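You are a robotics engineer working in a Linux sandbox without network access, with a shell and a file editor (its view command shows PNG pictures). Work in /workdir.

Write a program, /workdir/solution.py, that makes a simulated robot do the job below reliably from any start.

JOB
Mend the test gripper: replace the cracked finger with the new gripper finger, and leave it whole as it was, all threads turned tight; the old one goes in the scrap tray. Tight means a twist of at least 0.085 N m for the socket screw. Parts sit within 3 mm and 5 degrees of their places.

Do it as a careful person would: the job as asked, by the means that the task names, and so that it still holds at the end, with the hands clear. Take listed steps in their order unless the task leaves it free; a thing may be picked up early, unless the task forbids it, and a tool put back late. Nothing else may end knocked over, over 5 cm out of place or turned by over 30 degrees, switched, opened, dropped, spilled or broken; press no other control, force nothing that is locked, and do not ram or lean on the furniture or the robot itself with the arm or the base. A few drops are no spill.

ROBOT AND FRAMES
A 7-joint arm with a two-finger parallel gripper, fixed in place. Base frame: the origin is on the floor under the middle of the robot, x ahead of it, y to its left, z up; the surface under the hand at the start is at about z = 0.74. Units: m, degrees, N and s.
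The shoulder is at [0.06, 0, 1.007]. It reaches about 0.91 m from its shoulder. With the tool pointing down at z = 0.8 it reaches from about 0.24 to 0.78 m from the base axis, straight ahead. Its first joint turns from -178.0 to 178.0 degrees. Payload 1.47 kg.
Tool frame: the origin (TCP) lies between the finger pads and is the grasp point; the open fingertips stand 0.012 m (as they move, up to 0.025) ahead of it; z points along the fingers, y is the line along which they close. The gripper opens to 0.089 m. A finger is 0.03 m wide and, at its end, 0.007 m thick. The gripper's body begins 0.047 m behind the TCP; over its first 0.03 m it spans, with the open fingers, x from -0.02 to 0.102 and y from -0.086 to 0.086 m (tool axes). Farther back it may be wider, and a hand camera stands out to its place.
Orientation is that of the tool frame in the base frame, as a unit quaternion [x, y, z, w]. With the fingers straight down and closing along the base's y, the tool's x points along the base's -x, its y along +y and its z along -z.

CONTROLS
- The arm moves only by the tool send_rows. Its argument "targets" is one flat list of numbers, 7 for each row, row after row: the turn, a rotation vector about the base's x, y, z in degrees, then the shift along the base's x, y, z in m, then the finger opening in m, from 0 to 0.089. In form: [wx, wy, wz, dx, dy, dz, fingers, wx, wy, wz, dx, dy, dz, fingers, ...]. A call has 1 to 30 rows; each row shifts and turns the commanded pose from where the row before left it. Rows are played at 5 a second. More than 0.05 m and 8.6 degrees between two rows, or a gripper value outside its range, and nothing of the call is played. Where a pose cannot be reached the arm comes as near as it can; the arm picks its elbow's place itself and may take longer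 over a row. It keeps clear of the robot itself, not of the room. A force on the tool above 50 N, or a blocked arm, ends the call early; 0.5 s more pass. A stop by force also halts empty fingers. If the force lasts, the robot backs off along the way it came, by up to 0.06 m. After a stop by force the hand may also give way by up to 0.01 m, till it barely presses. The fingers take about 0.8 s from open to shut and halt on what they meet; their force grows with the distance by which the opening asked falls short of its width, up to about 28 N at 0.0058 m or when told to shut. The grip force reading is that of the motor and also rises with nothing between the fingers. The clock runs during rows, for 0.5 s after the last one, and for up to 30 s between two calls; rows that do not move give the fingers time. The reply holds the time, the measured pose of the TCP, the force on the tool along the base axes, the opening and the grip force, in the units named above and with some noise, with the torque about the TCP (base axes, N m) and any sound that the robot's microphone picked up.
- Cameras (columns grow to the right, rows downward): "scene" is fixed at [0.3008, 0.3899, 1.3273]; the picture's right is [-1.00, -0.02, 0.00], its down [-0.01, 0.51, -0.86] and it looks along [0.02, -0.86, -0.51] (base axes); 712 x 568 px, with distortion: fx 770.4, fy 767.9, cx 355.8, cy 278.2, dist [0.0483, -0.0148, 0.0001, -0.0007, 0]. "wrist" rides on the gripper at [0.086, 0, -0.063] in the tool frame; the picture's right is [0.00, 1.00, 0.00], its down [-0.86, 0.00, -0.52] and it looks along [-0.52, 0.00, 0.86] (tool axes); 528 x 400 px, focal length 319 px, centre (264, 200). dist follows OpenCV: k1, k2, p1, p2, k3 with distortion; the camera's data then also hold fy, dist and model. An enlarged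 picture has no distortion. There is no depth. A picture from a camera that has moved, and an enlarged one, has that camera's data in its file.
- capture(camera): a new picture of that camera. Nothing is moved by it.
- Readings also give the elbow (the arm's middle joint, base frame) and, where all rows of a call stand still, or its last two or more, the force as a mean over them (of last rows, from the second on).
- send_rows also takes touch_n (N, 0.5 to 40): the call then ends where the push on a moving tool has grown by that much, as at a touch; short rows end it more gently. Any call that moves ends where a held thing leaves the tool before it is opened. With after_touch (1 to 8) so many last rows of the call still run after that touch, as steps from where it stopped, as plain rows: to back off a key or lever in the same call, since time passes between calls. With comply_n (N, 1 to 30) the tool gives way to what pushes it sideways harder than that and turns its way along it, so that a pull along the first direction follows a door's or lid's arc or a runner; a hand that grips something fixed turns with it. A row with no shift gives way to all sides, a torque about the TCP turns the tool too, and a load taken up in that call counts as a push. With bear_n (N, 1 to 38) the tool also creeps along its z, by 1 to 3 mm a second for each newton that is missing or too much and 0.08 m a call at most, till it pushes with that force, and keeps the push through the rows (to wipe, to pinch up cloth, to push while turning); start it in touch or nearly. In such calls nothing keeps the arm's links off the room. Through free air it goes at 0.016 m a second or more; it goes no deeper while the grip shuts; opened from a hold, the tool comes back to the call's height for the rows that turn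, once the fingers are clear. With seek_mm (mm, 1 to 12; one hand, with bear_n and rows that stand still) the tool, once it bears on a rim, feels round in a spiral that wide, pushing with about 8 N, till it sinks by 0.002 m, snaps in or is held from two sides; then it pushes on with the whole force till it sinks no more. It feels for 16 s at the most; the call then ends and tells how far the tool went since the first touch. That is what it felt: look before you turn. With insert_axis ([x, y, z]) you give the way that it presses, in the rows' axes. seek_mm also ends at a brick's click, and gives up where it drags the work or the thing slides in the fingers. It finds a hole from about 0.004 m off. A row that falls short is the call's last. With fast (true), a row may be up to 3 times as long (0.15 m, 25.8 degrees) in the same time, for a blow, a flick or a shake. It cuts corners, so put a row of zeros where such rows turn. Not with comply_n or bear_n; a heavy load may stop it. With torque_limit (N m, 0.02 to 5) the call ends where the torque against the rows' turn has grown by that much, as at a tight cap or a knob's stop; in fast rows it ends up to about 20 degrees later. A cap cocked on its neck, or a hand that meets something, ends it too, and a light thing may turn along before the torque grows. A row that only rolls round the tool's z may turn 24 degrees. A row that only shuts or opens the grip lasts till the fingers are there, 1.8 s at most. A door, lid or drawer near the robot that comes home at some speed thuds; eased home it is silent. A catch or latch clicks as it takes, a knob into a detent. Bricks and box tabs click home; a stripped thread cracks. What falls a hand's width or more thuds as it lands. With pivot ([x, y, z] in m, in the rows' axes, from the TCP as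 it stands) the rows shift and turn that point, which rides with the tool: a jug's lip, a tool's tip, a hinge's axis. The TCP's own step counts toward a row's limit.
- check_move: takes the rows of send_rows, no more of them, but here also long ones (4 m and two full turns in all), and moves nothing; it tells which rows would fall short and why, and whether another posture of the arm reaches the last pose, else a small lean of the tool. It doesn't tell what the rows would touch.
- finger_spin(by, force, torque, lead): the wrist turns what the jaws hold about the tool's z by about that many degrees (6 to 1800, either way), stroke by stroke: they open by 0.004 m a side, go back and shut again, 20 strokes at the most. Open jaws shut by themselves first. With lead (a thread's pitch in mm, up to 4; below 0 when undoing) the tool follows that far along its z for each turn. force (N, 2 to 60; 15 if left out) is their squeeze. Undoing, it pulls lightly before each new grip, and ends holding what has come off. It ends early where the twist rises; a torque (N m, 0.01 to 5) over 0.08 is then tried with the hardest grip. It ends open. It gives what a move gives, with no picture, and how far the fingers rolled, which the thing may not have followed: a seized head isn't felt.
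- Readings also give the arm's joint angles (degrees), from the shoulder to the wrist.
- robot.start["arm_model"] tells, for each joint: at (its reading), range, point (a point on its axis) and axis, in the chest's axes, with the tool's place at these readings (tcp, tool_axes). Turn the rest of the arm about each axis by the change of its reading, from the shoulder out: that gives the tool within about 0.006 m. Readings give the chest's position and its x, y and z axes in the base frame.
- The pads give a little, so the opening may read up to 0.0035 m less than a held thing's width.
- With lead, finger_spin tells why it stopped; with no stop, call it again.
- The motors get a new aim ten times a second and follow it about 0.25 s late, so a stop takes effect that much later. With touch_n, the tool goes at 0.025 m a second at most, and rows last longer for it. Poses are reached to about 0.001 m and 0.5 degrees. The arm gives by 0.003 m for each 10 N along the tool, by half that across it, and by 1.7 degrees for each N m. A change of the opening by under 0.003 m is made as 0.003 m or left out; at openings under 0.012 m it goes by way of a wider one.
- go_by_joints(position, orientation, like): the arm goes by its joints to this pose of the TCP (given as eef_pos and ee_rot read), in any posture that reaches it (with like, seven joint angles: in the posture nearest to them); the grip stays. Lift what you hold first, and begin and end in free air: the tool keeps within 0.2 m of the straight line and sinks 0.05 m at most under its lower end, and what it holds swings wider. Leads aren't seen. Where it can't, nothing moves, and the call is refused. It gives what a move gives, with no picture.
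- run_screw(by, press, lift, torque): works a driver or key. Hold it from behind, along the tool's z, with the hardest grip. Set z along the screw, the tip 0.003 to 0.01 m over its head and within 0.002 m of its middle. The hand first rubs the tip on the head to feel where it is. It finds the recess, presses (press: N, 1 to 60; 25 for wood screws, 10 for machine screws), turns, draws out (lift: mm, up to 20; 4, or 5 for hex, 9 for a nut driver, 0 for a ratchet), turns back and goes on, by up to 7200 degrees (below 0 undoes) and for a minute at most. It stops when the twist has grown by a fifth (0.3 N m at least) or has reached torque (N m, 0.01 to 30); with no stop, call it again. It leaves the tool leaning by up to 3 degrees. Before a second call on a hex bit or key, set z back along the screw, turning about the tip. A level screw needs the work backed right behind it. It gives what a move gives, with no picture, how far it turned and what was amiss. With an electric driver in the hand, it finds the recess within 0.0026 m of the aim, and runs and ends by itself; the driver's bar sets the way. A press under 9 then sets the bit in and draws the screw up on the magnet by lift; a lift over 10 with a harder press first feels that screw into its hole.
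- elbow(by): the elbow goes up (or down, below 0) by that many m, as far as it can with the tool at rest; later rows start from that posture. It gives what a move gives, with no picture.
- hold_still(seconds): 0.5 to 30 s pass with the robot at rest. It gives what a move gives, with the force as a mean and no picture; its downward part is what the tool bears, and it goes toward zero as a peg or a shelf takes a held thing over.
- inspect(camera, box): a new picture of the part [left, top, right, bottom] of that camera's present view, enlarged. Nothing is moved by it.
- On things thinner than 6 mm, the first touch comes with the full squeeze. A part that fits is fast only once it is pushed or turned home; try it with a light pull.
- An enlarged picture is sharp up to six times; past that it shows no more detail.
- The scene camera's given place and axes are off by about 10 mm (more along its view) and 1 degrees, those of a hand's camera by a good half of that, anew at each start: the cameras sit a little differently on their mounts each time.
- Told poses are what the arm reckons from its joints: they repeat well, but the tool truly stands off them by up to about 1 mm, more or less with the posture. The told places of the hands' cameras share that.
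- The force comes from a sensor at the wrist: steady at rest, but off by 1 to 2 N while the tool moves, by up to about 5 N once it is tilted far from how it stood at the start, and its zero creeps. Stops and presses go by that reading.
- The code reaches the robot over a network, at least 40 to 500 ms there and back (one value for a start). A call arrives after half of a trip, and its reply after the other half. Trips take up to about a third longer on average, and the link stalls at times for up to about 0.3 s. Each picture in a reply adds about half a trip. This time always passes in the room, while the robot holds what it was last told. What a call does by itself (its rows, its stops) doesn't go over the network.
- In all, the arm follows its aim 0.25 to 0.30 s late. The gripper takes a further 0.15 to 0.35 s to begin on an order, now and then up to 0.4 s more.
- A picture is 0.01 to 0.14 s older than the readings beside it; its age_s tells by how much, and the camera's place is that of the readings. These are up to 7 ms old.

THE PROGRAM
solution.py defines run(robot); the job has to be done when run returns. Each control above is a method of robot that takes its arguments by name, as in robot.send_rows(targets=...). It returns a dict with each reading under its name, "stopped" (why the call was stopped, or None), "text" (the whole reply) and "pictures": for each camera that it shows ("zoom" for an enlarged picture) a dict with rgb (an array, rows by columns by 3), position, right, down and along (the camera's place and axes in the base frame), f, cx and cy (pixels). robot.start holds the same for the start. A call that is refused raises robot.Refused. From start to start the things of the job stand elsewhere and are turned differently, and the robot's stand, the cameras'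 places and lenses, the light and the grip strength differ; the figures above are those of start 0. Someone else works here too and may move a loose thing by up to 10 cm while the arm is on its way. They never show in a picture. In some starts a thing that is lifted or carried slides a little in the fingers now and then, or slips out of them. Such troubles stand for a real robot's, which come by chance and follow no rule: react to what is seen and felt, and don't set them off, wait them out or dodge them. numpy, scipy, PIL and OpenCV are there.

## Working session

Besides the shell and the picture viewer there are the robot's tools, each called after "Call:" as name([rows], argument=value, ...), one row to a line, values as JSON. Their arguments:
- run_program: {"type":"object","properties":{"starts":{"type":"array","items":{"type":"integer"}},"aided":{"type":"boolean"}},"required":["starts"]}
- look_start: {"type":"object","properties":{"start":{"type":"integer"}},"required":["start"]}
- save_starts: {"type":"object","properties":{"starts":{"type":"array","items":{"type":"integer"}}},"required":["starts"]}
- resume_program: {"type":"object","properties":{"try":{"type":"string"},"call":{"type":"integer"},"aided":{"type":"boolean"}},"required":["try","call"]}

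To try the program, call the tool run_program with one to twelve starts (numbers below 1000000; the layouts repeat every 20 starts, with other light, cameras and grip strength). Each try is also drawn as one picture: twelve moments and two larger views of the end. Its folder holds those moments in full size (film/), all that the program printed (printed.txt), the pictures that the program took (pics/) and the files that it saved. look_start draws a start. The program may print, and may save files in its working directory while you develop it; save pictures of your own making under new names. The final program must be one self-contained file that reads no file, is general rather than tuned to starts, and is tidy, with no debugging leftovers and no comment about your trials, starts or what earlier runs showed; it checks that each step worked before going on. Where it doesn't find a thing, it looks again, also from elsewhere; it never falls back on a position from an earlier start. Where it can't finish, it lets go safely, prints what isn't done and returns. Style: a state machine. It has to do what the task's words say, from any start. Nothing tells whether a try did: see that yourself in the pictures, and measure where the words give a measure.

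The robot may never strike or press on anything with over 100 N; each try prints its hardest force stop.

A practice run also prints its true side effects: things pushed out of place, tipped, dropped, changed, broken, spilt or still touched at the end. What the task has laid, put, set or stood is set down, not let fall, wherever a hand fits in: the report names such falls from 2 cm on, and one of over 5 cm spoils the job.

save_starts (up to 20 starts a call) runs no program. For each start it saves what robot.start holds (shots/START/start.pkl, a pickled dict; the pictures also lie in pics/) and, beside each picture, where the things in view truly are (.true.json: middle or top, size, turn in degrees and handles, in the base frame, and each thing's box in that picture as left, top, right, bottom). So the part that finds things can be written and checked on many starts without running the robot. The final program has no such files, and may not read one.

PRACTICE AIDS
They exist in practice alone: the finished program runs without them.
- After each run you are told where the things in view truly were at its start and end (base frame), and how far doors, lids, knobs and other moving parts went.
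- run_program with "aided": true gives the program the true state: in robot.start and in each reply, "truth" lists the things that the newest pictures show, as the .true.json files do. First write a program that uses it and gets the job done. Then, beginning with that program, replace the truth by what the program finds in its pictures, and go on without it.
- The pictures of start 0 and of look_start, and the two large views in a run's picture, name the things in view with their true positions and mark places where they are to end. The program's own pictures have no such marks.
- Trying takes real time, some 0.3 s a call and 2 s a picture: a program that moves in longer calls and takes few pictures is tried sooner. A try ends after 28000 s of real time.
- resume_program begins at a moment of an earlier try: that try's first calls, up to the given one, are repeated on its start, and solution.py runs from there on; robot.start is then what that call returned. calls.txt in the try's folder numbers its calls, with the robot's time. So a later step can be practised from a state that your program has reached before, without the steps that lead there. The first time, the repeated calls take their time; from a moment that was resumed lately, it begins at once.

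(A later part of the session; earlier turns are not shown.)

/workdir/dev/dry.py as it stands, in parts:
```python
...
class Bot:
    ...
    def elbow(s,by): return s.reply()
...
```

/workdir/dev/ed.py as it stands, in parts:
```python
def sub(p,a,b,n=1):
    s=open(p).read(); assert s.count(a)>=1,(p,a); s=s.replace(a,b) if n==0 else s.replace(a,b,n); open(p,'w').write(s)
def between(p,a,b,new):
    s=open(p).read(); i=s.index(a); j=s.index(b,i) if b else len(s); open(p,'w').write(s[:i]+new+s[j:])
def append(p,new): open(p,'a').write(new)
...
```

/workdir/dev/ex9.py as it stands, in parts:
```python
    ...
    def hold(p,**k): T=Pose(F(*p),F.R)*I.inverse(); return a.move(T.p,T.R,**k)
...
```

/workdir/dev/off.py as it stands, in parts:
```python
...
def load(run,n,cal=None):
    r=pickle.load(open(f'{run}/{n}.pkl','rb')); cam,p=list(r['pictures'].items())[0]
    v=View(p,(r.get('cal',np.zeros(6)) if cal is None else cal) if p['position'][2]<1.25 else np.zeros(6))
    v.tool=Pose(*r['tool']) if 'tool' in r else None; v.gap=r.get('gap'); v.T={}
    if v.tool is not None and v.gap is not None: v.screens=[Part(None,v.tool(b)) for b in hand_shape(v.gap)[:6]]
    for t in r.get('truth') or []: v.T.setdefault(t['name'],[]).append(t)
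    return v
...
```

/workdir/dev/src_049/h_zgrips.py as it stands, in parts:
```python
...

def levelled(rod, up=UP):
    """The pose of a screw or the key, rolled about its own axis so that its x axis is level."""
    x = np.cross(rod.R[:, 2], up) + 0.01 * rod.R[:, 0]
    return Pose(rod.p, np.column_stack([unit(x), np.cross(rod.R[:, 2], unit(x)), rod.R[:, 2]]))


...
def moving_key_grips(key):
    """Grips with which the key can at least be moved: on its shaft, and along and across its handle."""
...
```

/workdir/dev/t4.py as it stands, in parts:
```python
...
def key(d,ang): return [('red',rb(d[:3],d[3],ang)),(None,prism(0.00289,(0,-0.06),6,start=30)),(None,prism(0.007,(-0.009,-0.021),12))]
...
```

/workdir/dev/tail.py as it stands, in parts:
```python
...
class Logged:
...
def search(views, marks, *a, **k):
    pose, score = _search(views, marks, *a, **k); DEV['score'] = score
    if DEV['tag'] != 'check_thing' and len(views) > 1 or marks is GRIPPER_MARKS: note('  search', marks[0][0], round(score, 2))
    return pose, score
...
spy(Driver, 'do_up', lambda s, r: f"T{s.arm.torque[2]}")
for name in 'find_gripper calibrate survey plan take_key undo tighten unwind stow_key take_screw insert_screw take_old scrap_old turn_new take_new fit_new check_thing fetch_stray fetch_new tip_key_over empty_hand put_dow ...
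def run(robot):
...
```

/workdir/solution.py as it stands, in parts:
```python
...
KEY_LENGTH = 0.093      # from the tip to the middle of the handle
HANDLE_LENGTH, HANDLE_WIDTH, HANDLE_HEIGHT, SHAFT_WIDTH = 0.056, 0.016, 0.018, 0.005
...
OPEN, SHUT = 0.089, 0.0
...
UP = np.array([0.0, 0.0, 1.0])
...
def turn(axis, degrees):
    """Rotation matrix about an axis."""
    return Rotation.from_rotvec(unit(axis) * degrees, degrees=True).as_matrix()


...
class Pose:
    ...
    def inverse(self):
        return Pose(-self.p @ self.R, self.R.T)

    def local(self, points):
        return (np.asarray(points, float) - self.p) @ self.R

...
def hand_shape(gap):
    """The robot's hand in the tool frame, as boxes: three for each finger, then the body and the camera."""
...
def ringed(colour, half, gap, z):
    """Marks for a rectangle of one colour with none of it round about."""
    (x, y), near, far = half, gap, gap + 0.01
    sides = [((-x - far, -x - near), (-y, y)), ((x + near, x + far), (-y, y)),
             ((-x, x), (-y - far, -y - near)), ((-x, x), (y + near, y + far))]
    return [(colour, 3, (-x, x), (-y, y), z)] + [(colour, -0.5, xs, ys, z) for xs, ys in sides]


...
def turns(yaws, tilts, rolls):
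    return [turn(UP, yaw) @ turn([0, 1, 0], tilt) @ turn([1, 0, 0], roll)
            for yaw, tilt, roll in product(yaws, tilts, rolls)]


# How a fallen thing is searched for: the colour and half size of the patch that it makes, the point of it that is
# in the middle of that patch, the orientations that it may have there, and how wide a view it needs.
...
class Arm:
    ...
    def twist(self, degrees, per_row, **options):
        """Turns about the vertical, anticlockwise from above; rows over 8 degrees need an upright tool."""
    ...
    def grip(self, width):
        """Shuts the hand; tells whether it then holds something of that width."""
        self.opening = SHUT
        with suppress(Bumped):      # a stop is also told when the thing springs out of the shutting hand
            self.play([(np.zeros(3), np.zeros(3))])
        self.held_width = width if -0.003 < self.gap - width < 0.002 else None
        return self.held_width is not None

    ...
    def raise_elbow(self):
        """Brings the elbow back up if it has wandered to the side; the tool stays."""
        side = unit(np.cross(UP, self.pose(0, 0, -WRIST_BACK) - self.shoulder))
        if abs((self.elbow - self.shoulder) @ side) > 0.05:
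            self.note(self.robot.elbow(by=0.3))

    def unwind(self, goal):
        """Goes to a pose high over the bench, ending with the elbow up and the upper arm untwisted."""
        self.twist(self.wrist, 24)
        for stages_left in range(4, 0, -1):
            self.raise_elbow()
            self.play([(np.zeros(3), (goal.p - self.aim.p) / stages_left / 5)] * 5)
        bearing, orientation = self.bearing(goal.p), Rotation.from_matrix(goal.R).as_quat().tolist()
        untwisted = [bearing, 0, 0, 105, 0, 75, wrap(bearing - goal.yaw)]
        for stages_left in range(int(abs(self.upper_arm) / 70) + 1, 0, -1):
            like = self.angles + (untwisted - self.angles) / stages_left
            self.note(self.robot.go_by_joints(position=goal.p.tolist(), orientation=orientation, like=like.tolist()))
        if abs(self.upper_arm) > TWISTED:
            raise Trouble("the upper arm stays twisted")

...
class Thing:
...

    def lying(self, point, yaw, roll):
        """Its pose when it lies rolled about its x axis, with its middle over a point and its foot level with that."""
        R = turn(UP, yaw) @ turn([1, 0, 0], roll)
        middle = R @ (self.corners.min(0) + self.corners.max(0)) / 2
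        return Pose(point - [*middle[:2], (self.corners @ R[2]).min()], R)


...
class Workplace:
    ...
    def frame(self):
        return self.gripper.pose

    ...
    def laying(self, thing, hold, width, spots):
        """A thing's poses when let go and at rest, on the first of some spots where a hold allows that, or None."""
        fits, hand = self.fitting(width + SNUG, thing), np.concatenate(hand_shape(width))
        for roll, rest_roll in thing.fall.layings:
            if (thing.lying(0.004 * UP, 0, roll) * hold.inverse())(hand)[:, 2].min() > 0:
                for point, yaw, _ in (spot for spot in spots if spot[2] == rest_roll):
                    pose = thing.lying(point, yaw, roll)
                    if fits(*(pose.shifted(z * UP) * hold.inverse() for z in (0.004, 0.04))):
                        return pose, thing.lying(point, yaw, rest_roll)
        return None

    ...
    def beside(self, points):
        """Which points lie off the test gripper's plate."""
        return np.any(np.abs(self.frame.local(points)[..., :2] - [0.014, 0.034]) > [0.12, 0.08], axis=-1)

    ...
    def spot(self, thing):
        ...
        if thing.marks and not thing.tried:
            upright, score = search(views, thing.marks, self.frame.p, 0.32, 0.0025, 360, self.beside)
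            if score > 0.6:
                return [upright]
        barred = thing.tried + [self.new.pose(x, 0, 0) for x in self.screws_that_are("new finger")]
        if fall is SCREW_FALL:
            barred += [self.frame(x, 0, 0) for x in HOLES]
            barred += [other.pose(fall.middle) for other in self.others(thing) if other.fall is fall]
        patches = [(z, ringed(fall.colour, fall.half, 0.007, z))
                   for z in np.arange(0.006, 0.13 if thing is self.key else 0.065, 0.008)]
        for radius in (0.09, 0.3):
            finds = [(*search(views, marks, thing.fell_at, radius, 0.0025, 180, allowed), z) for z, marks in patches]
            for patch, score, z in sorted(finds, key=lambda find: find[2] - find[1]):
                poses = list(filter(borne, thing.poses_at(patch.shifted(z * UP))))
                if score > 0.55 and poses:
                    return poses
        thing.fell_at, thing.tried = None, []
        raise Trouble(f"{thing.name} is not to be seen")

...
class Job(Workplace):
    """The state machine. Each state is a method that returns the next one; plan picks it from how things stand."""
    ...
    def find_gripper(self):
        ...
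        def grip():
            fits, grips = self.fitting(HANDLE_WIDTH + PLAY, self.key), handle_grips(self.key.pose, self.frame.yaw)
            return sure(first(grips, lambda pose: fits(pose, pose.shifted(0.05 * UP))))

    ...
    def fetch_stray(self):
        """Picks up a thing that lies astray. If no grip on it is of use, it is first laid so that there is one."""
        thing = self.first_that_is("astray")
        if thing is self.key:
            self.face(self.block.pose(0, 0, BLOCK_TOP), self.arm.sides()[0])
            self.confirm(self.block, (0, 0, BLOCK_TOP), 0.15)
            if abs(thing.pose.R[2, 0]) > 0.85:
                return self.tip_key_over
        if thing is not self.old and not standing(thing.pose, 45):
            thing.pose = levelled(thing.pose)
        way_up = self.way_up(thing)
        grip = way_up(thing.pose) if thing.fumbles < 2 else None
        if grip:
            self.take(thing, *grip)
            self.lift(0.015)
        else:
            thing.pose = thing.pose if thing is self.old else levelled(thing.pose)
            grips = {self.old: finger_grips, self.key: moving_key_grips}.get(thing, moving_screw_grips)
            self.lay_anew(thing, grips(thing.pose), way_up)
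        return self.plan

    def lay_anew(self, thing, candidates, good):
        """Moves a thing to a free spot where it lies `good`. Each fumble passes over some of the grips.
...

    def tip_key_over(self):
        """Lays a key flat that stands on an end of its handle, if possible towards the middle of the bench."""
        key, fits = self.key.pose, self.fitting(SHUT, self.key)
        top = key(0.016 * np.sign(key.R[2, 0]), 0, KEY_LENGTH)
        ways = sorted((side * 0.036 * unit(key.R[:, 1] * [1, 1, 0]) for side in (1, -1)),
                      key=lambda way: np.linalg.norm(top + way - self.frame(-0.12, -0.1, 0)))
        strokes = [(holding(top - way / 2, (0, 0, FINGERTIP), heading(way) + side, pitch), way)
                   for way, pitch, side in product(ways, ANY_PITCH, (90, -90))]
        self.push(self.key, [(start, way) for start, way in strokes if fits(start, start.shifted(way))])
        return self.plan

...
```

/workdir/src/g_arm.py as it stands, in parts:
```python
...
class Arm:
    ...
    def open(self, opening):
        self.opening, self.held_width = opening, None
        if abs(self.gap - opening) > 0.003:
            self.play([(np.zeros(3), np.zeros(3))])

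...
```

Call:
run_program(starts=[500,501,502,503,504,505,506,507,508,509,510,511], aided=false)

```text
start 500: the program ran to its end; ended at 982 s after 514 calls; force stops 2, the hardest at 68 N; side effects: none; picture: runs/060_start500/film.png
truly, at the start (base frame, m): gripper finger middle [0.125, -0.36, 0.75], turned -2.0 degrees; socket screw middle [0.3, -0.462, 0.773], turned -135.0 degrees; socket screw middle [0.282, -0.443, 0.773], turned -135.0 degrees; cracked finger middle [0.267, -0.425, 0.778], turned -135.0 degrees; scrap top [0.421, -0.294, 0.744], turned -135.0 degrees; hex key middle [0.206, -0.653, 0.797], turned -123.0 degrees
truly, at the end (base frame, m): gripper finger middle [0.267, -0.425, 0.778], turned -135.0 degrees; socket screw middle [0.3, -0.462, 0.773], turned 88.0 degrees; socket screw middle [0.282, -0.443, 0.773], turned -116.0 degrees; cracked finger middle [0.422, -0.294, 0.754], turned -135.0 degrees; scrap top [0.421, -0.294, 0.744], turned -135.0 degrees; hex key middle [0.207, -0.656, 0.797], turned 57.0 degrees; scrap tray middle [0.421, -0.294, 0.754], turned -135.0 degrees; tool block middle [0.221, -0.632, 0.756], turned -123.0 degrees; leaflet middle [0.551, -0.541, 0.873], turned -131.0 degrees; plug-in relay middle [0.513, -0.152, 0.758], turned -135.0 degrees
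find_gripper: stopped in row 3: the force on the tool passed its limit at 68 N (the readings are from after the stop); the commanded pose is now the measured one
find_gripper: stopped in row 3: the force on the tool passed its limit at 50 N (the readings are from after the stop); the commanded pose is now the measured one
undo: the key did not go into the front screw
take_old: it slipped out of the fingers
check_thing: the cracked finger is not to be seen
done

start 501: the program ran to its end; ended at 784 s after 440 calls; force stops 0; side effects: none; picture: runs/060_start501/film.png
truly, at the start (base frame, m): gripper finger middle [0.332, 0.534, 0.75], turned -96.0 degrees; socket screw middle [0.214, 0.639, 0.773], turned 0.0 degrees; socket screw middle [0.214, 0.613, 0.773], turned 0.0 degrees; cracked finger middle [0.212, 0.589, 0.778], turned 0.0 degrees; scrap top [0.01, 0.605, 0.744], turned 0.0 degrees; motor driver middle [-0.185, 0.49, 0.753], turned 0.0 degrees; motor driver middle [-0.255, 0.49, 0.755], turned 0.0 degrees; plug-in relay middle [-0.155, 0.57, 0.758], turned 0.0 degrees; plug-in relay middle [-0.155, 0.638, 0.758], turned 0.0 degrees; processor card middle [-0.148, 0.723, 0.776], turned 0.0 degrees; scrap tray middle [0.01, 0.605, 0.754], turned 0.0 degrees; card stand middle [-0.148, 0.725, 0.748], turned 0.0 degrees
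truly, at the end (base frame, m): gripper finger middle [0.212, 0.589, 0.778], turned 0.0 degrees; socket screw middle [0.214, 0.639, 0.773], turned -129.0 degrees; socket screw middle [0.214, 0.613, 0.773], turned 174.0 degrees; cracked finger middle [0.008, 0.605, 0.754], turned 1.0 degrees; scrap top [0.01, 0.605, 0.744], turned 0.0 degrees; hex key middle [0.359, 0.662, 0.797], turned 172.0 degrees; tool block middle [0.334, 0.668, 0.756], turned -7.0 degrees; scrap tray middle [0.01, 0.605, 0.754], turned 0.0 degrees; leaflet middle [0.268, 0.922, 0.873], turned 12.0 degrees; plug-in relay middle [-0.155, 0.57, 0.758], turned 0.0 degrees
find_gripper: stopped in row 3: the arm was blocked (arm near the robot's body); the commanded pose is now the measured one
done

start 502: the program ran to its end; ended at 947 s after 506 calls; force stops 0; side effects: none; picture: runs/060_start502/film.png
truly, at the start (base frame, m): gripper finger middle [0.43, 0.16, 0.75], turned 113.0 degrees; socket screw middle [0.426, 0.336, 0.773], turned -45.0 degrees; socket screw middle [0.408, 0.317, 0.773], turned -45.0 degrees; cracked finger middle [0.389, 0.302, 0.778], turned -45.0 degrees; scrap top [0.258, 0.456, 0.744], turned -45.0 degrees; scrap tray middle [0.258, 0.456, 0.754], turned -45.0 degrees; hex key middle [0.572, 0.228, 0.797], turned -14.0 degrees; processor card middle [0.229, 0.651, 0.776], turned -45.0 degrees; plug-in relay middle [0.117, 0.548, 0.758], turned -45.0 degrees; plug-in relay middle [0.165, 0.596, 0.758], turned -45.0 degrees; tool block middle [0.548, 0.235, 0.756], turned -14.0 degrees; card stand middle [0.231, 0.653, 0.748], turned -45.0 degrees; leaflet middle [0.618, 0.587, 0.873], turned -44.0 degrees; motor driver middle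 [0.039, 0.513, 0.753], turned -45.0 degrees
truly, at the end (base frame, m): gripper finger middle [0.39, 0.302, 0.778], turned -45.0 degrees; socket screw middle [0.426, 0.336, 0.773], turned -163.0 degrees; socket screw middle [0.408, 0.317, 0.773], turned -117.0 degrees; cracked finger middle [0.259, 0.458, 0.754], turned -46.0 degrees; scrap top [0.258, 0.456, 0.744], turned -45.0 degrees; hex key middle [0.574, 0.226, 0.797], turned -15.0 degrees; tool block middle [0.547, 0.234, 0.756], turned -15.0 degrees; scrap tray middle [0.258, 0.456, 0.754], turned -45.0 degrees; leaflet middle [0.618, 0.587, 0.873], turned -44.0 degrees; plug-in relay middle [0.117, 0.548, 0.758], turned -45.0 degrees
done

start 503: the program ran to its end; ended at 819 s after 471 calls; force stops 0; side effects: none; picture: runs/060_start503/film.png
truly, at the start (base frame, m): gripper finger middle [0.458, 0.197, 0.75], turned 26.0 degrees; socket screw middle [0.497, 0.407, 0.773], turned -45.0 degrees; socket screw middle [0.479, 0.388, 0.773], turned -45.0 degrees; cracked finger middle [0.46, 0.373, 0.778], turned -45.0 degrees; scrap top [0.329, 0.527, 0.744], turned -45.0 degrees; plug-in relay middle [0.187, 0.619, 0.758], turned -45.0 degrees; motor driver middle [0.11, 0.583, 0.753], turned -45.0 degrees; scrap tray middle [0.329, 0.527, 0.754], turned -45.0 degrees; plug-in relay middle [0.235, 0.667, 0.758], turned -45.0 degrees; motor driver middle [0.06, 0.633, 0.755], turned -45.0 degrees; processor card middle [0.3, 0.722, 0.776], turned -45.0 degrees; card stand middle [0.302, 0.723, 0.748], turned -45.0 degrees
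truly, at the end (base frame, m): gripper finger middle [0.46, 0.373, 0.778], turned -45.0 degrees; socket screw middle [0.497, 0.407, 0.773], turned -157.0 degrees; socket screw middle [0.479, 0.388, 0.773], turned 141.0 degrees; cracked finger middle [0.33, 0.529, 0.754], turned -45.0 degrees; scrap top [0.329, 0.527, 0.744], turned -45.0 degrees; tool block middle [0.627, 0.289, 0.756], turned -35.0 degrees; scrap tray middle [0.329, 0.527, 0.754], turned -45.0 degrees; leaflet middle [0.61, 0.662, 0.873], turned -42.0 degrees
undo: the key did not go into the front screw
done

start 504: the program ran to its end; ended at 976 s after 556 calls; force stops 0; side effects: none; picture: runs/060_start504/film.png
truly, at the start (base frame, m): gripper finger middle [0.171, -0.567, 0.75], turned 162.0 degrees; socket screw middle [0.336, -0.497, 0.773], turned -135.0 degrees; socket screw middle [0.317, -0.479, 0.773], turned -135.0 degrees; cracked finger middle [0.302, -0.46, 0.778], turned -135.0 degrees; scrap top [0.456, -0.329, 0.744], turned -135.0 degrees; motor driver middle [0.513, -0.11, 0.753], turned -135.0 degrees; plug-in relay middle [0.548, -0.187, 0.758], turned -135.0 degrees; motor driver middle [0.562, -0.06, 0.755], turned -135.0 degrees; plug-in relay middle [0.596, -0.236, 0.758], turned -135.0 degrees; motor driver middle [0.612, -0.011, 0.753], turned -135.0 degrees; scrap tray middle [0.456, -0.329, 0.754], turned -135.0 degrees; processor card middle [0.651, -0.3, 0.776], turned -135.0 degrees; motor driver middle [0.661, 0.039, 0.755], turned -135.0 degrees; card stand middle [0.653, -0.302, 0.748], turned -135.0 degrees; motor driver middle [0.711, 0.088, 0.755], turned -135.0 degrees
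truly, at the end (base frame, m): gripper finger middle [0.302, -0.46, 0.778], turned -134.0 degrees; socket screw middle [0.336, -0.497, 0.773], turned 68.0 degrees; socket screw middle [0.317, -0.479, 0.773], turned 45.0 degrees; cracked finger middle [0.458, -0.331, 0.754], turned -136.0 degrees; scrap top [0.456, -0.329, 0.744], turned -135.0 degrees; hex key middle [0.316, -0.707, 0.797], turned -138.0 degrees; scrap tray middle [0.456, -0.329, 0.754], turned -135.0 degrees; tool block middle [0.332, -0.689, 0.756], turned -136.0 degrees
insert_screw: it slipped out of the fingers
tighten: the key did not go into the front screw
done

start 505: the program ran to its end; ended at 925 s after 521 calls; force stops 0; side effects: none; picture: runs/060_start505/film.png
truly, at the start (base frame, m): gripper finger middle [0.475, 0.235, 0.75], turned -126.0 degrees; socket screw middle [0.426, 0.407, 0.773], turned -45.0 degrees; socket screw middle [0.408, 0.388, 0.773], turned -45.0 degrees; cracked finger middle [0.389, 0.373, 0.778], turned -45.0 degrees; scrap top [0.258, 0.527, 0.744], turned -45.0 degrees; motor driver middle [0.039, 0.583, 0.753], turned -45.0 degrees; motor driver middle [-0.011, 0.633, 0.755], turned -45.0 degrees; plug-in relay middle [0.117, 0.619, 0.758], turned -45.0 degrees; scrap tray middle [0.258, 0.527, 0.754], turned -45.0 degrees; motor driver middle [-0.06, 0.682, 0.753], turned -45.0 degrees
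truly, at the end (base frame, m): gripper finger middle [0.39, 0.373, 0.778], turned -44.0 degrees; socket screw middle [0.426, 0.407, 0.773], turned -156.0 degrees; socket screw middle [0.408, 0.388, 0.773], turned 151.0 degrees; cracked finger middle [0.257, 0.528, 0.754], turned -45.0 degrees; scrap top [0.258, 0.527, 0.744], turned -45.0 degrees; hex key middle [0.538, 0.278, 0.797], turned -42.0 degrees; tool block middle [0.518, 0.297, 0.756], turned -41.0 degrees; scrap tray middle [0.258, 0.527, 0.754], turned -45.0 degrees; leaflet middle [0.646, 0.539, 0.873], turned -43.0 degrees
done

start 506: the program ran to its end; ended at 958 s after 509 calls; force stops 0; side effects: none; picture: runs/060_start506/film.png
truly, at the start (base frame, m): gripper finger middle [0.474, 0.246, 0.75], turned -57.0 degrees; socket screw middle [0.462, 0.442, 0.773], turned -45.0 degrees; socket screw middle [0.443, 0.424, 0.773], turned -45.0 degrees; cracked finger middle [0.425, 0.408, 0.778], turned -45.0 degrees; scrap top [0.293, 0.562, 0.744], turned -45.0 degrees; motor driver middle [0.074, 0.619, 0.753], turned -45.0 degrees; plug-in relay middle [0.152, 0.654, 0.758], turned -45.0 degrees; scrap tray middle [0.293, 0.562, 0.754], turned -45.0 degrees; motor driver middle [0.025, 0.668, 0.755], turned -45.0 degrees; plug-in relay middle [0.2, 0.702, 0.758], turned -45.0 degrees; processor card middle [0.265, 0.757, 0.776], turned -45.0 degrees; card stand middle [0.267, 0.759, 0.748], turned -45.0 degrees
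truly, at the end (base frame, m): gripper finger middle [0.425, 0.409, 0.778], turned -45.0 degrees; socket screw middle [0.462, 0.442, 0.773], turned -142.0 degrees; socket screw middle [0.443, 0.424, 0.773], turned 147.0 degrees; cracked finger middle [0.294, 0.564, 0.754], turned -45.0 degrees; scrap top [0.293, 0.562, 0.744], turned -45.0 degrees; hex key middle [0.578, 0.338, 0.797], turned -49.0 degrees; tool block middle [0.561, 0.358, 0.756], turned -48.0 degrees; scrap tray middle [0.293, 0.562, 0.754], turned -45.0 degrees; leaflet middle [0.616, 0.619, 0.873], turned -46.0 degrees; plug-in relay middle [0.152, 0.654, 0.758], turned -45.0 degrees
done

start 507: the program ran to its end; ended at 800 s after 474 calls; force stops 0; side effects: none; picture: runs/060_start507/film.png
truly, at the start (base frame, m): gripper finger middle [0.118, -0.479, 0.75], turned -153.0 degrees; socket screw middle [0.3, -0.462, 0.773], turned -135.0 degrees; socket screw middle [0.282, -0.443, 0.773], turned -135.0 degrees; cracked finger middle [0.267, -0.425, 0.778], turned -135.0 degrees; scrap top [0.421, -0.294, 0.744], turned -135.0 degrees; hex key middle [0.224, -0.644, 0.797], turned -117.0 degrees
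truly, at the end (base frame, m): gripper finger middle [0.267, -0.425, 0.778], turned -135.0 degrees; socket screw middle [0.3, -0.462, 0.773], turned 83.0 degrees; socket screw middle [0.282, -0.443, 0.773], turned 69.0 degrees; cracked finger middle [0.423, -0.293, 0.754], turned -135.0 degrees; scrap top [0.421, -0.294, 0.744], turned -135.0 degrees; hex key middle [0.225, -0.645, 0.797], turned 63.0 degrees; scrap tray middle [0.421, -0.294, 0.754], turned -135.0 degrees; tool block middle [0.237, -0.621, 0.756], turned -118.0 degrees; leaflet middle [0.575, -0.56, 0.873], turned -143.0 degrees; plug-in relay middle [0.513, -0.152, 0.758], turned -135.0 degrees
done

start 508: the program ran to its end; ended at 1171 s after 544 calls; force stops 0; side effects: none; picture: runs/060_start508/film.png
truly, at the start (base frame, m): gripper finger middle [0.373, -0.229, 0.75], turned -35.0 degrees; socket screw middle [0.489, -0.064, 0.773], turned -90.0 degrees; socket screw middle [0.463, -0.064, 0.773], turned -90.0 degrees; cracked finger middle [0.439, -0.061, 0.778], turned -90.0 degrees; scrap top [0.455, 0.14, 0.744], turned -90.0 degrees; hex key middle [0.499, -0.257, 0.797], turned -100.0 degrees; tool block middle [0.505, -0.232, 0.756], turned -100.0 degrees; leaflet middle [0.779, -0.094, 0.873], turned -89.0 degrees
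truly, at the end (base frame, m): gripper finger middle [0.439, -0.061, 0.778], turned -90.0 degrees; socket screw middle [0.489, -0.064, 0.773], turned 133.0 degrees; socket screw middle [0.463, -0.064, 0.773], turned -177.0 degrees; cracked finger middle [0.457, 0.141, 0.754], turned -90.0 degrees; scrap top [0.455, 0.14, 0.744], turned -90.0 degrees; hex key middle [0.497, -0.255, 0.797], turned -102.0 degrees; tool block middle [0.502, -0.231, 0.756], turned -103.0 degrees; scrap tray middle [0.455, 0.14, 0.754], turned -90.0 degrees; leaflet middle [0.779, -0.094, 0.873], turned -89.0 degrees
undo: it slipped out of the fingers
fetch_stray: it slipped out of the fingers
done

start 509: the program ran to its end; ended at 772 s after 388 calls; force stops 0; side effects: none; picture: runs/060_start509/film.png
truly, at the start (base frame, m): gripper finger middle [0.575, 0.046, 0.75], turned -171.0 degrees; socket screw middle [0.568, 0.265, 0.773], turned -45.0 degrees; socket screw middle [0.549, 0.247, 0.773], turned -45.0 degrees; cracked finger middle [0.531, 0.232, 0.778], turned -45.0 degrees; scrap top [0.4, 0.385, 0.744], turned -45.0 degrees; hex key middle [0.727, 0.177, 0.797], turned -35.0 degrees
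truly, at the end (base frame, m): gripper finger middle [0.53, 0.231, 0.778], turned -44.0 degrees; socket screw middle [0.568, 0.265, 0.778], turned 41.0 degrees; socket screw middle [0.549, 0.247, 0.778], turned 41.0 degrees; cracked finger middle [0.4, 0.387, 0.754], turned -45.0 degrees; scrap top [0.4, 0.385, 0.744], turned -45.0 degrees; hex key middle [0.471, 0.201, 0.776], turned -22.0 degrees; tool block middle [0.706, 0.193, 0.756], turned -36.0 degrees; scrap tray middle [0.4, 0.385, 0.754], turned -45.0 degrees; leaflet middle [0.788, 0.391, 0.873], turned -59.0 degrees
tighten: it slipped out of the fingers
check_thing: the hex key is not to be seen
check_thing: the hex key is not where it seemed to be
check_thing: the hex key is not to be seen
check_thing: the hex key is not where it seemed to be
check_thing: the hex key is not to be seen
check_thing: the hex key is not where it seemed to be
check_thing: the hex key is not to be seen
check_thing: the hex key is not where it seemed to be
check_thing: the hex key is not to be seen
check_thing: the hex key is not where it seemed to be
check_thing: the hex key is not to be seen
check_thing: the hex key is not where it seemed to be
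check_thing: the hex key is not to be seen
not done: the front screw is not tight in the new finger
not done: the rear screw is not tight in the new finger
not done: the hex key is not back in its block

start 510: the program ran to its end; ended at 844 s after 499 calls; force stops 0; side effects: none; picture: runs/060_start510/film.png
truly, at the start (base frame, m): gripper finger middle [0.094, -0.467, 0.75], turned 85.0 degrees; socket screw middle [0.23, -0.462, 0.773], turned -135.0 degrees; socket screw middle [0.211, -0.443, 0.773], turned -135.0 degrees; cracked finger middle [0.196, -0.425, 0.778], turned -135.0 degrees; scrap top [0.35, -0.294, 0.744], turned -135.0 degrees; plug-in relay middle [0.442, -0.152, 0.758], turned -135.0 degrees; plug-in relay middle [0.49, -0.2, 0.758], turned -135.0 degrees; motor driver middle [0.407, -0.074, 0.753], turned -135.0 degrees; motor driver middle [0.456, -0.025, 0.755], turned -135.0 degrees; processor card middle [0.545, -0.265, 0.776], turned -135.0 degrees; motor driver middle [0.506, 0.025, 0.753], turned -135.0 degrees; card stand middle [0.547, -0.267, 0.748], turned -135.0 degrees; scrap tray middle [0.35, -0.294, 0.754], turned -135.0 degrees; motor driver middle [0.555, 0.074, 0.755], turned -135.0 degrees; motor driver middle [0.605, 0.124, 0.755], turned -135.0 degrees; leaflet middle [0.826, -0.247, 0.873], turned -135.0 degrees
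truly, at the end (base frame, m): gripper finger middle [0.196, -0.425, 0.778], turned -135.0 degrees; socket screw middle [0.23, -0.462, 0.773], turned 66.0 degrees; socket screw middle [0.211, -0.443, 0.773], turned 103.0 degrees; cracked finger middle [0.352, -0.292, 0.754], turned -135.0 degrees; scrap top [0.35, -0.294, 0.744], turned -135.0 degrees; hex key middle [0.151, -0.604, 0.797], turned -139.0 degrees; tool block middle [0.171, -0.588, 0.756], turned -138.0 degrees; scrap tray middle [0.35, -0.294, 0.754], turned -135.0 degrees; leaflet middle [0.347, -0.665, 0.873], turned -146.0 degrees; plug-in relay middle [0.442, -0.152, 0.758], turned -135.0 degrees
done

start 511: the program ran to its end; ended at 787 s after 455 calls; force stops 0; side effects: none; picture: runs/060_start511/film.png
truly, at the start (base frame, m): gripper finger middle [0.167, -0.515, 0.75], turned -1.0 degrees; socket screw middle [0.406, -0.497, 0.773], turned -135.0 degrees; socket screw middle [0.388, -0.479, 0.773], turned -135.0 degrees; cracked finger middle [0.373, -0.46, 0.778], turned -135.0 degrees; scrap top [0.527, -0.329, 0.744], turned -135.0 degrees; scrap tray middle [0.527, -0.329, 0.754], turned -135.0 degrees; plug-in relay middle [0.619, -0.188, 0.758], turned -135.0 degrees; motor driver middle [0.583, -0.11, 0.753], turned -135.0 degrees; plug-in relay middle [0.667, -0.236, 0.758], turned -135.0 degrees; processor card middle [0.722, -0.3, 0.776], turned -135.0 degrees; motor driver middle [0.633, -0.06, 0.755], turned -135.0 degrees; card stand middle [0.723, -0.302, 0.748], turned -135.0 degrees
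truly, at the end (base frame, m): gripper finger middle [0.372, -0.46, 0.778], turned -135.0 degrees; socket screw middle [0.406, -0.497, 0.773], turned 99.0 degrees; socket screw middle [0.388, -0.479, 0.773], turned 45.0 degrees; cracked finger middle [0.528, -0.329, 0.754], turned -135.0 degrees; scrap top [0.527, -0.329, 0.744], turned -135.0 degrees; hex key middle [0.327, -0.647, 0.797], turned 54.0 degrees; tool block middle [0.342, -0.625, 0.756], turned -127.0 degrees; scrap tray middle [0.527, -0.329, 0.754], turned -135.0 degrees; leaflet middle [0.676, -0.658, 0.873], turned -129.0 degrees; plug-in relay middle [0.619, -0.188, 0.758], turned -135.0 degrees
done
```

```bash
cd /workdir; cp solution.py dev/sol_060.py; head -22 runs/060_start500/calls.txt | tr '\n' ';'; echo; head -16 runs/060_start501/calls.txt | tr '\n' ';'; echo; ls runs/060_start500/pics | head -12 | tr '\n' ' '; ls runs/060_start509/pics | tail -8 | tr '\n' ' '
```

```text
1 0.2 s capture;2 1.9 s send_rows;3 2.1 s capture;4 3.8 s send_rows;5 4.1 s capture;6 5.7 s send_rows;7 7.5 s send_rows;8 9.3 s send_rows;9 11.1 s send_rows;10 12.9 s send_rows;11 15.1 s go_by_joints;12 16.7 s send_rows;13 16.9 s capture;14 20.3 s send_rows;15 20.6 s capture;16 22.5 s send_rows;17 22.8 s capture;18 25.5 s send_rows;19 25.8 s capture;20 30.0 s send_rows;21 30.2 s capture;22 32.5 s send_rows;
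1 0.1 s capture;2 1.8 s send_rows;3 1.9 s capture;4 3.2 s send_rows;5 4.9 s send_rows;6 6.7 s send_rows;7 8.4 s send_rows;8 10.2 s send_rows;9 11.8 s go_by_joints;10 13.3 s send_rows;11 13.4 s capture;12 16.7 s send_rows;13 16.9 s capture;14 18.9 s send_rows;15 19.1 s capture;16 21.7 s send_rows;
000_scene.json 000_scene.png 000_wrist.json 000_wrist.png 001_scene.json 001_scene.png 003_scene.json 003_scene.png 005_scene.json 005_scene.png 015_wrist.json 015_wrist.png 430_zoom.json 430_zoom.png 432_zoom.json 432_zoom.png 434_wrist.json 434_wrist.png 436_wrist.json 436_wrist.png 
```

Call:
save_starts(starts=[500,501])

```text
shots/500: start.pkl, pics/000_scene.true.json, pics/000_wrist.true.json
shots/501: start.pkl, pics/000_scene.true.json, pics/000_wrist.true.json
```

View /workdir/runs/060_start509/film.png

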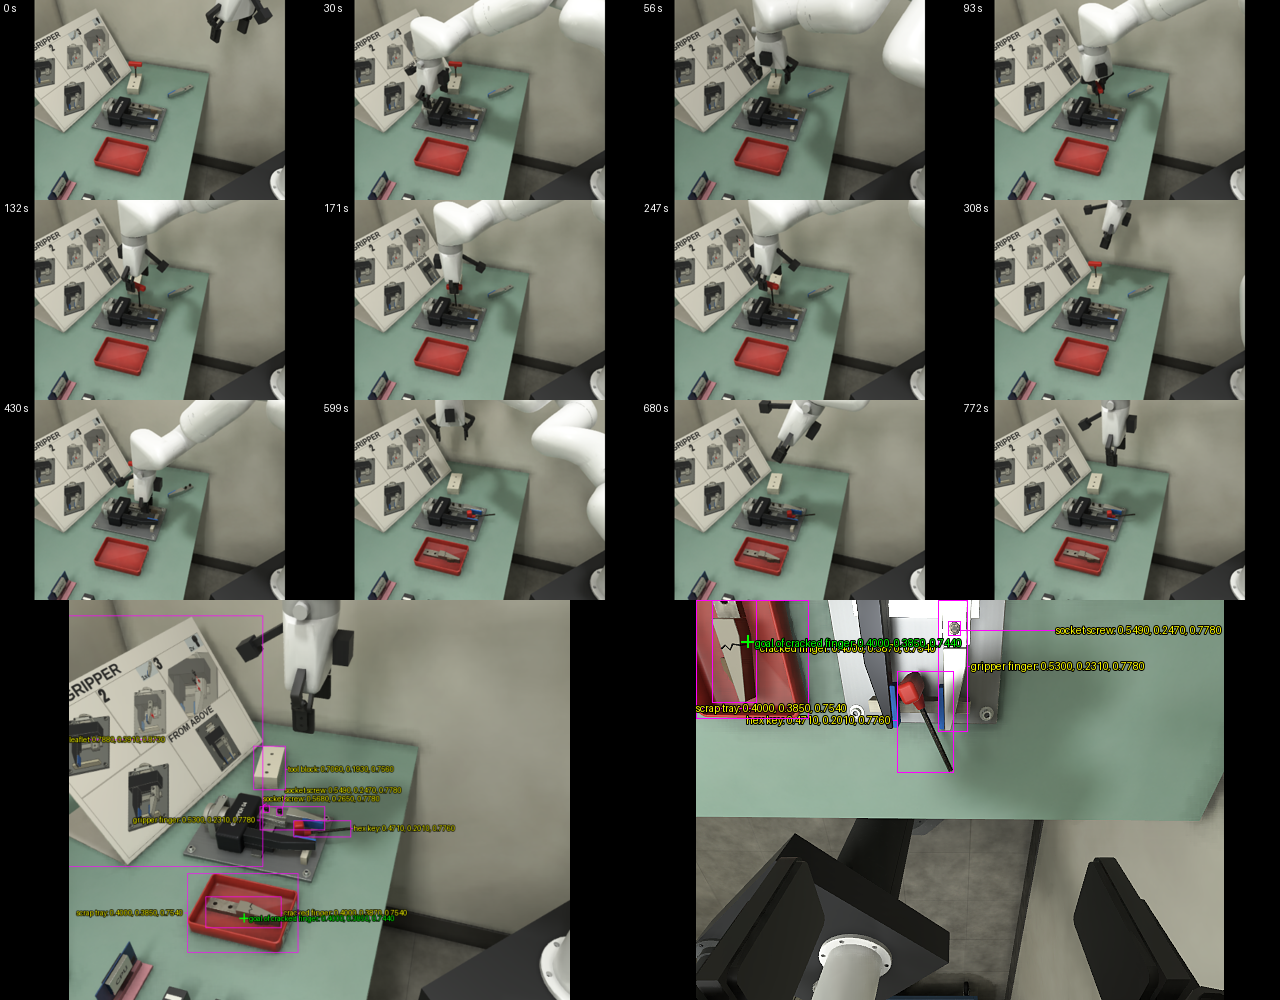

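```bash
cd /workdir; python3 - <<'E'
import pickle,numpy as np,cv2
for s in (500,501):
    d=pickle.load(open(f'shots/{s}/start.pkl','rb'))
    print(s,d['eef_pos'],d['ee_rot'],d['joint angles'],d['elbow'])
ims=[cv2.imread(f'runs/060_start500/pics/{n}_scene.png') for n in ('001','003','005')]+[cv2.imread('runs/060_start500/pics/000_wrist.png')]
import glob
ims+=[cv2.imread(f) for f in sorted(glob.glob('runs/060_start501/pics/00[1-3]_scene.png'))]
ims=[cv2.resize(i,(500,400)) for i in ims][:6]
cv2.imwrite('dev/m.png',np.vstack([np.hstack(ims[:3]),np.hstack(ims[3:6])]))
print(sorted(glob.glob('runs/060_start501/pics/00*png')))
E
grep -n -A16 "^def hand_shape" src/e_shapes.py
```

```text
500 [-0.0521, -0.4599, 1.0811] [0.0, 1.0, 0.0, 0.0] [-100.7, -1.0, -2.9, 99.4, -0.1, 81.7, 76.4] [0.0489, -0.046, 1.301]
501 [-0.1939, 0.4658, 1.0613] [0.001, 1.0, 0.0, 0.0] [96.8, 11.2, 24.7, 88.8, -4.7, 81.0, -58.0] [0.026, 0.1, 1.2851]
['runs/060_start501/pics/000_scene.png', 'runs/060_start501/pics/000_wrist.png', 'runs/060_start501/pics/001_scene.png', 'runs/060_start501/pics/003_scene.png']
74:def hand_shape(gap):
75-    """The robot's hand in the tool frame, as boxes: three for each finger, then the body and the camera."""
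76-    tip, boxes = np.interp(gap, [0.035, 0.05, 0.07, OPEN], [FINGERTIP, 0.0235, 0.019, 0.012]), []
77-    for side in (-1, 1):
78-        boxes += [box((-0.0155, 0.0155), side * (gap / 2 + np.array([0, 0.007])), (tip - 0.045, tip)),
79-                  box((-0.013, 0.013), side * (gap / 2 + np.array([0.005, 0.016])), (tip - 0.06, tip - 0.012)),
80-                  box((-0.016, 0.016), side * np.array([gap / 2, max(0.06, gap / 2 + 0.042)]), (-0.07, tip - 0.05))]
81-    return boxes + [box((-0.026, 0.026), (-0.052, 0.052), (-0.14, -0.047)),
82-                    box((0.03, 0.104), (-0.02, 0.02), (-0.1, -0.047)),
83-                    box((-0.06, 0.04), (-0.045, 0.045), (-0.14, -0.085))]
84-
85-
86-def ringed(colour, half, gap, z):
87-    """Marks for a rectangle of one colour with none of it round about."""
88-    (x, y), near, far = half, gap, gap + 0.01
89-    sides = [((-x - far, -x - near), (-y, y)), ((x + near, x + far), (-y, y)),
90-             ((-x, x), (-y - far, -y - near)), ((-x, x), (y + near, y + far))]
```

View /workdir/dev/m.png

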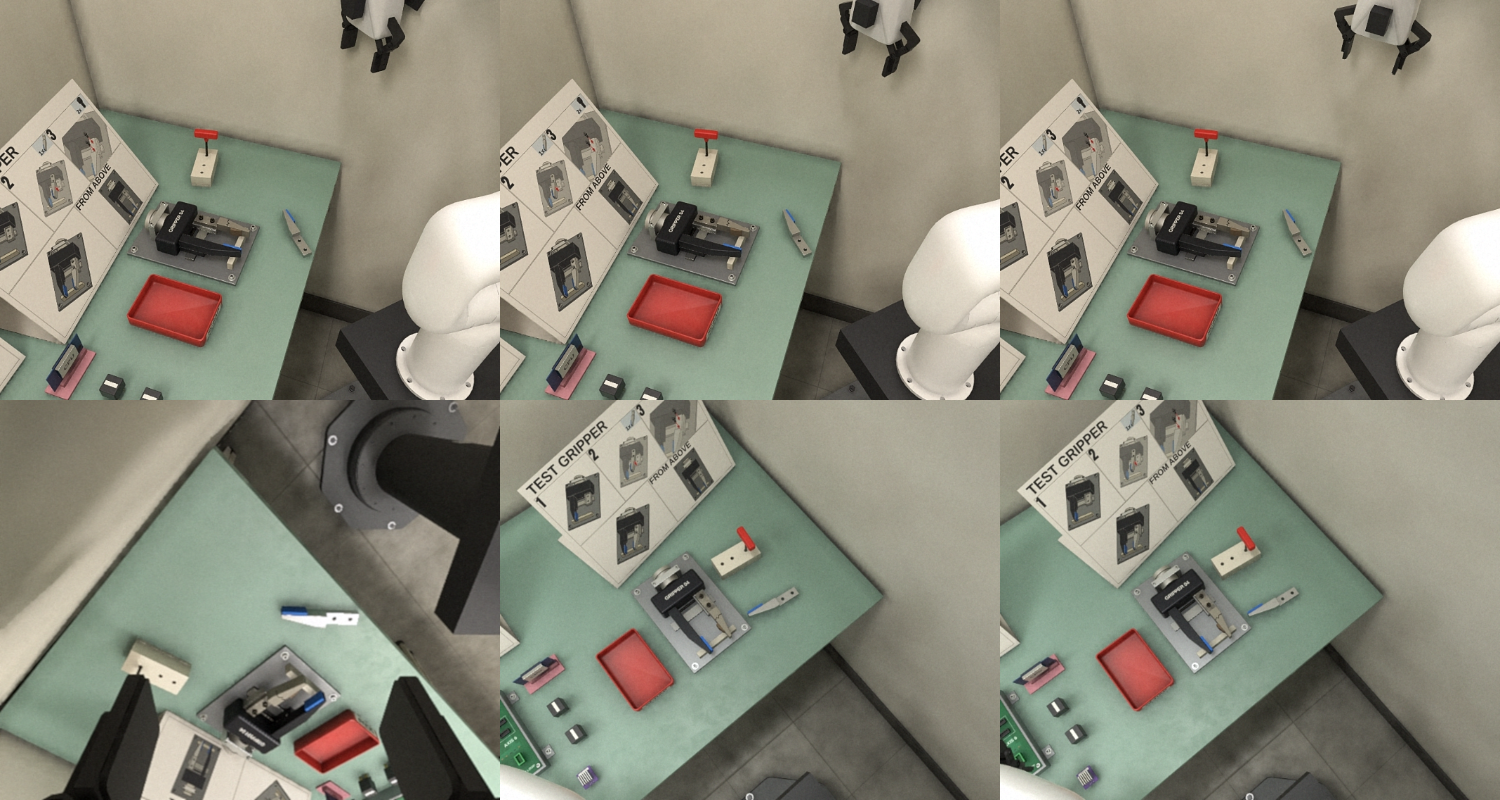

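```bash
cd /workdir; export OMP_NUM_THREADS=1; rm -rf dev/src_060; cp -r src dev/src_060; python3 - <<'E'
exec(open('/workdir/dev/ed.py').read())
sub(G,'''        self.twist(self.wrist, 24)
        for stages_left in range(4, 0, -1):
            self.raise_elbow()
''','''        for stages_left in range(4, 0, -1):
            if abs(self.wrist) > 125:       # the elbow cannot rise with the wrist near its end
                self.twist(self.wrist - 115 * np.sign(self.wrist), 8)
            self.raise_elbow()
''')
sub(H,'''    def lying(self, point, yaw, roll):
        """Its pose when it lies rolled about its x axis, with its middle over a point and its foot level with that."""
        R = turn(UP, yaw) @ turn([1, 0, 0], roll)
''','''    def lying(self, point, yaw, roll, spin=0):
        """Its pose when spun about its z axis and rolled over, with its middle over a point and its foot that high."""
        R = turn(UP, yaw) @ turn([1, 0, 0], roll) @ turn(UP, spin)
''')
sub(H,'''        for roll, rest_roll in thing.fall.layings:
            if (thing.lying(0.004 * UP, 0, roll) * hold.inverse())(hand)[:, 2].min() > 0:
                for point, yaw, _ in (spot for spot in spots if spot[2] == rest_roll):
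                    pose = thing.lying(point, yaw, roll)
''','''        spins = (90, -90) if thing is self.key and on_end(thing.pose) else [0]
        for (roll, rest_roll), spin in product(thing.fall.layings, spins):
            if (thing.lying(0.004 * UP, 0, roll, spin) * hold.inverse())(hand)[:, 2].min() > 0:
                for point, yaw, _ in (spot for spot in spots if spot[2] == rest_roll):
                    pose = thing.lying(point, yaw, roll, spin)
''')
sub(H,'''        patches = [(z, ringed(fall.colour, fall.half, 0.007, z))
                   for z in np.arange(0.006, 0.13 if thing is self.key else 0.065, 0.008)]
        for radius in (0.09, 0.3):
            finds = [(*search(views, marks, thing.fell_at, radius, 0.0025, 180, allowed), z) for z, marks in patches]
''','''        levels = np.arange(0.006, 0.13 if thing is self.key else 0.065, 0.008)
        for half, radius in product(fall.halves, (0.09, 0.3)):
            patches = [(z, ringed(fall.colour, half, 0.007, z)) for z in levels]
            finds = [(*search(views, marks, thing.fell_at, radius, 0.0025, 180, allowed), z) for z, marks in patches]
''')
between(E,'# How a fallen thing is searched for',None,'''# How a fallen thing is searched for: the colour and half sizes of the patches that it may make, the point of it that
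# is in the middle of such a patch, the orientations that it may have there, and how wide a view it needs.
# And how it is laid anew: pairs of its roll when let go and at rest, and the free margin that it needs.
Fall = namedtuple("Fall", "colour halves middle turns span layings margin")
KEY_FALL = Fall("red", [(0.024, 0.007), (0.007, 0.007)], (0, 0, KEY_LENGTH),
                turns([0], (0, -20, 20, -45, 45), range(0, 360, 12)) + turns(range(0, 360, 12), (73, 95), [0]), 0.24,
                [(side * roll, side * 90) for roll in (90, 115, 140, 65, 50) for side in (1, -1)], 0.01)
SCREW_FALL = Fall("changed", [(0.0035, 0.0035)], (0, 0, 0.017),
                  turns(range(0, 360, 20), [0], (0, 50, 82, 180)), 0.06,
                  [(side * roll, side * 82) for roll in (82, 105, 130, 60) for side in (1, -1)], 0.022)
FINGER_FALL = Fall("changed", [(0.055, 0.008)], (-0.035, 0, 0.009),
                   turns((0, 180), (0, -14, 14), (0, 90, 180, 270)), 0.2,
                   [(0, 0), (43, 0), (-43, 0), (90, 90), (-90, -90), (133, 90), (-133, -90), (180, 180)], 0.01)
''')
sub('/workdir/src/h_zgrips.py','''def levelled(rod''','''def on_end(key):
    """Whether the key stands on an end of its handle."""
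    return abs(key.R[2, 0]) > 0.85


def levelled(rod''')
sub(J,'''            if abs(thing.pose.R[2, 0]) > 0.85:
                return self.tip_key_over
''','''            if on_end(thing.pose):
                return self.tip_key_over if self.beside(thing.pose(KEY_FALL.middle)) else self.lift_key_out
''')
sub(J,'''    def tip_key_over(self):''','''    def lift_key_out(self):
        """Moves a key to the open bench that stands on an end of its handle among the test gripper's parts."""
        grips = [grip for grip in moving_key_grips(levelled(self.key.pose)) if grip[1] == SHAFT_WIDTH]
        self.lay_anew(self.key, grips, lambda rest: True)
        return self.plan

    def tip_key_over(self):''')
sub('/workdir/dev/tail.py','tip_key_over empty_hand','tip_key_over lift_key_out empty_hand')
E
grep -n "\.half\b" src/*.py; awk 'length>120 {print FILENAME": "FNR}' src/*.py
dev/build.sh; cat >> solution.py <<'E'

def run(robot):
    global JOB
    j = JOB = Job(Logged(robot))
    trace = []
    _note = j.arm.note
    def spy_note(reply, aim=None):
        _note(reply, aim); trace.append((j.arm.angles.copy(), j.arm.elbow.copy(), j.arm.pose))
    j.arm.note = spy_note
    for k in range(3):
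        try:
            j.find_gripper(); break
        except Exception as e: print('!!', e)
    if j.frame:
        H = np.concatenate(hand_shape(OPEN))
        print('elbow y', min(int(1000 * j.frame.local(e)[1]) for a, e, p in trace), 'hand y', [int(1000 * j.frame.local(p(H))[:, 1].min()) for a, e, p in trace[:5]], 'j7max', max(abs(a[6]) for a, e, p in trace), 'j3', trace[-1][0][2])
E
tail -42 runs/060_start509/calls.txt | head -3; grep -c . runs/060_start509/calls.txt; sed -n 296,322p runs/060_start509/calls.txt | tr '\n' ';'
```

```text
2343 lines
347 627.8 s inspect
348 631.2 s send_rows
349 631.3 s inspect
388
296 495.8 s send_rows;297 497.1 s send_rows;298 498.7 s send_rows;299 500.9 s send_rows;300 501.0 s inspect;301 505.3 s send_rows;302 505.4 s inspect;303 507.1 s send_rows;304 507.2 s inspect;305 511.5 s send_rows;306 511.5 s inspect;307 513.1 s send_rows;308 513.2 s inspect;309 517.6 s send_rows;310 517.7 s inspect;311 519.3 s send_rows;312 519.3 s inspect;313 525.4 s send_rows;314 525.5 s inspect;315 528.9 s send_rows;316 529.0 s inspect;317 529.1 s capture;318 530.8 s send_rows;319 532.2 s send_rows;320 533.2 s send_rows;321 535.0 s send_rows;322 536.3 s send_rows;
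```

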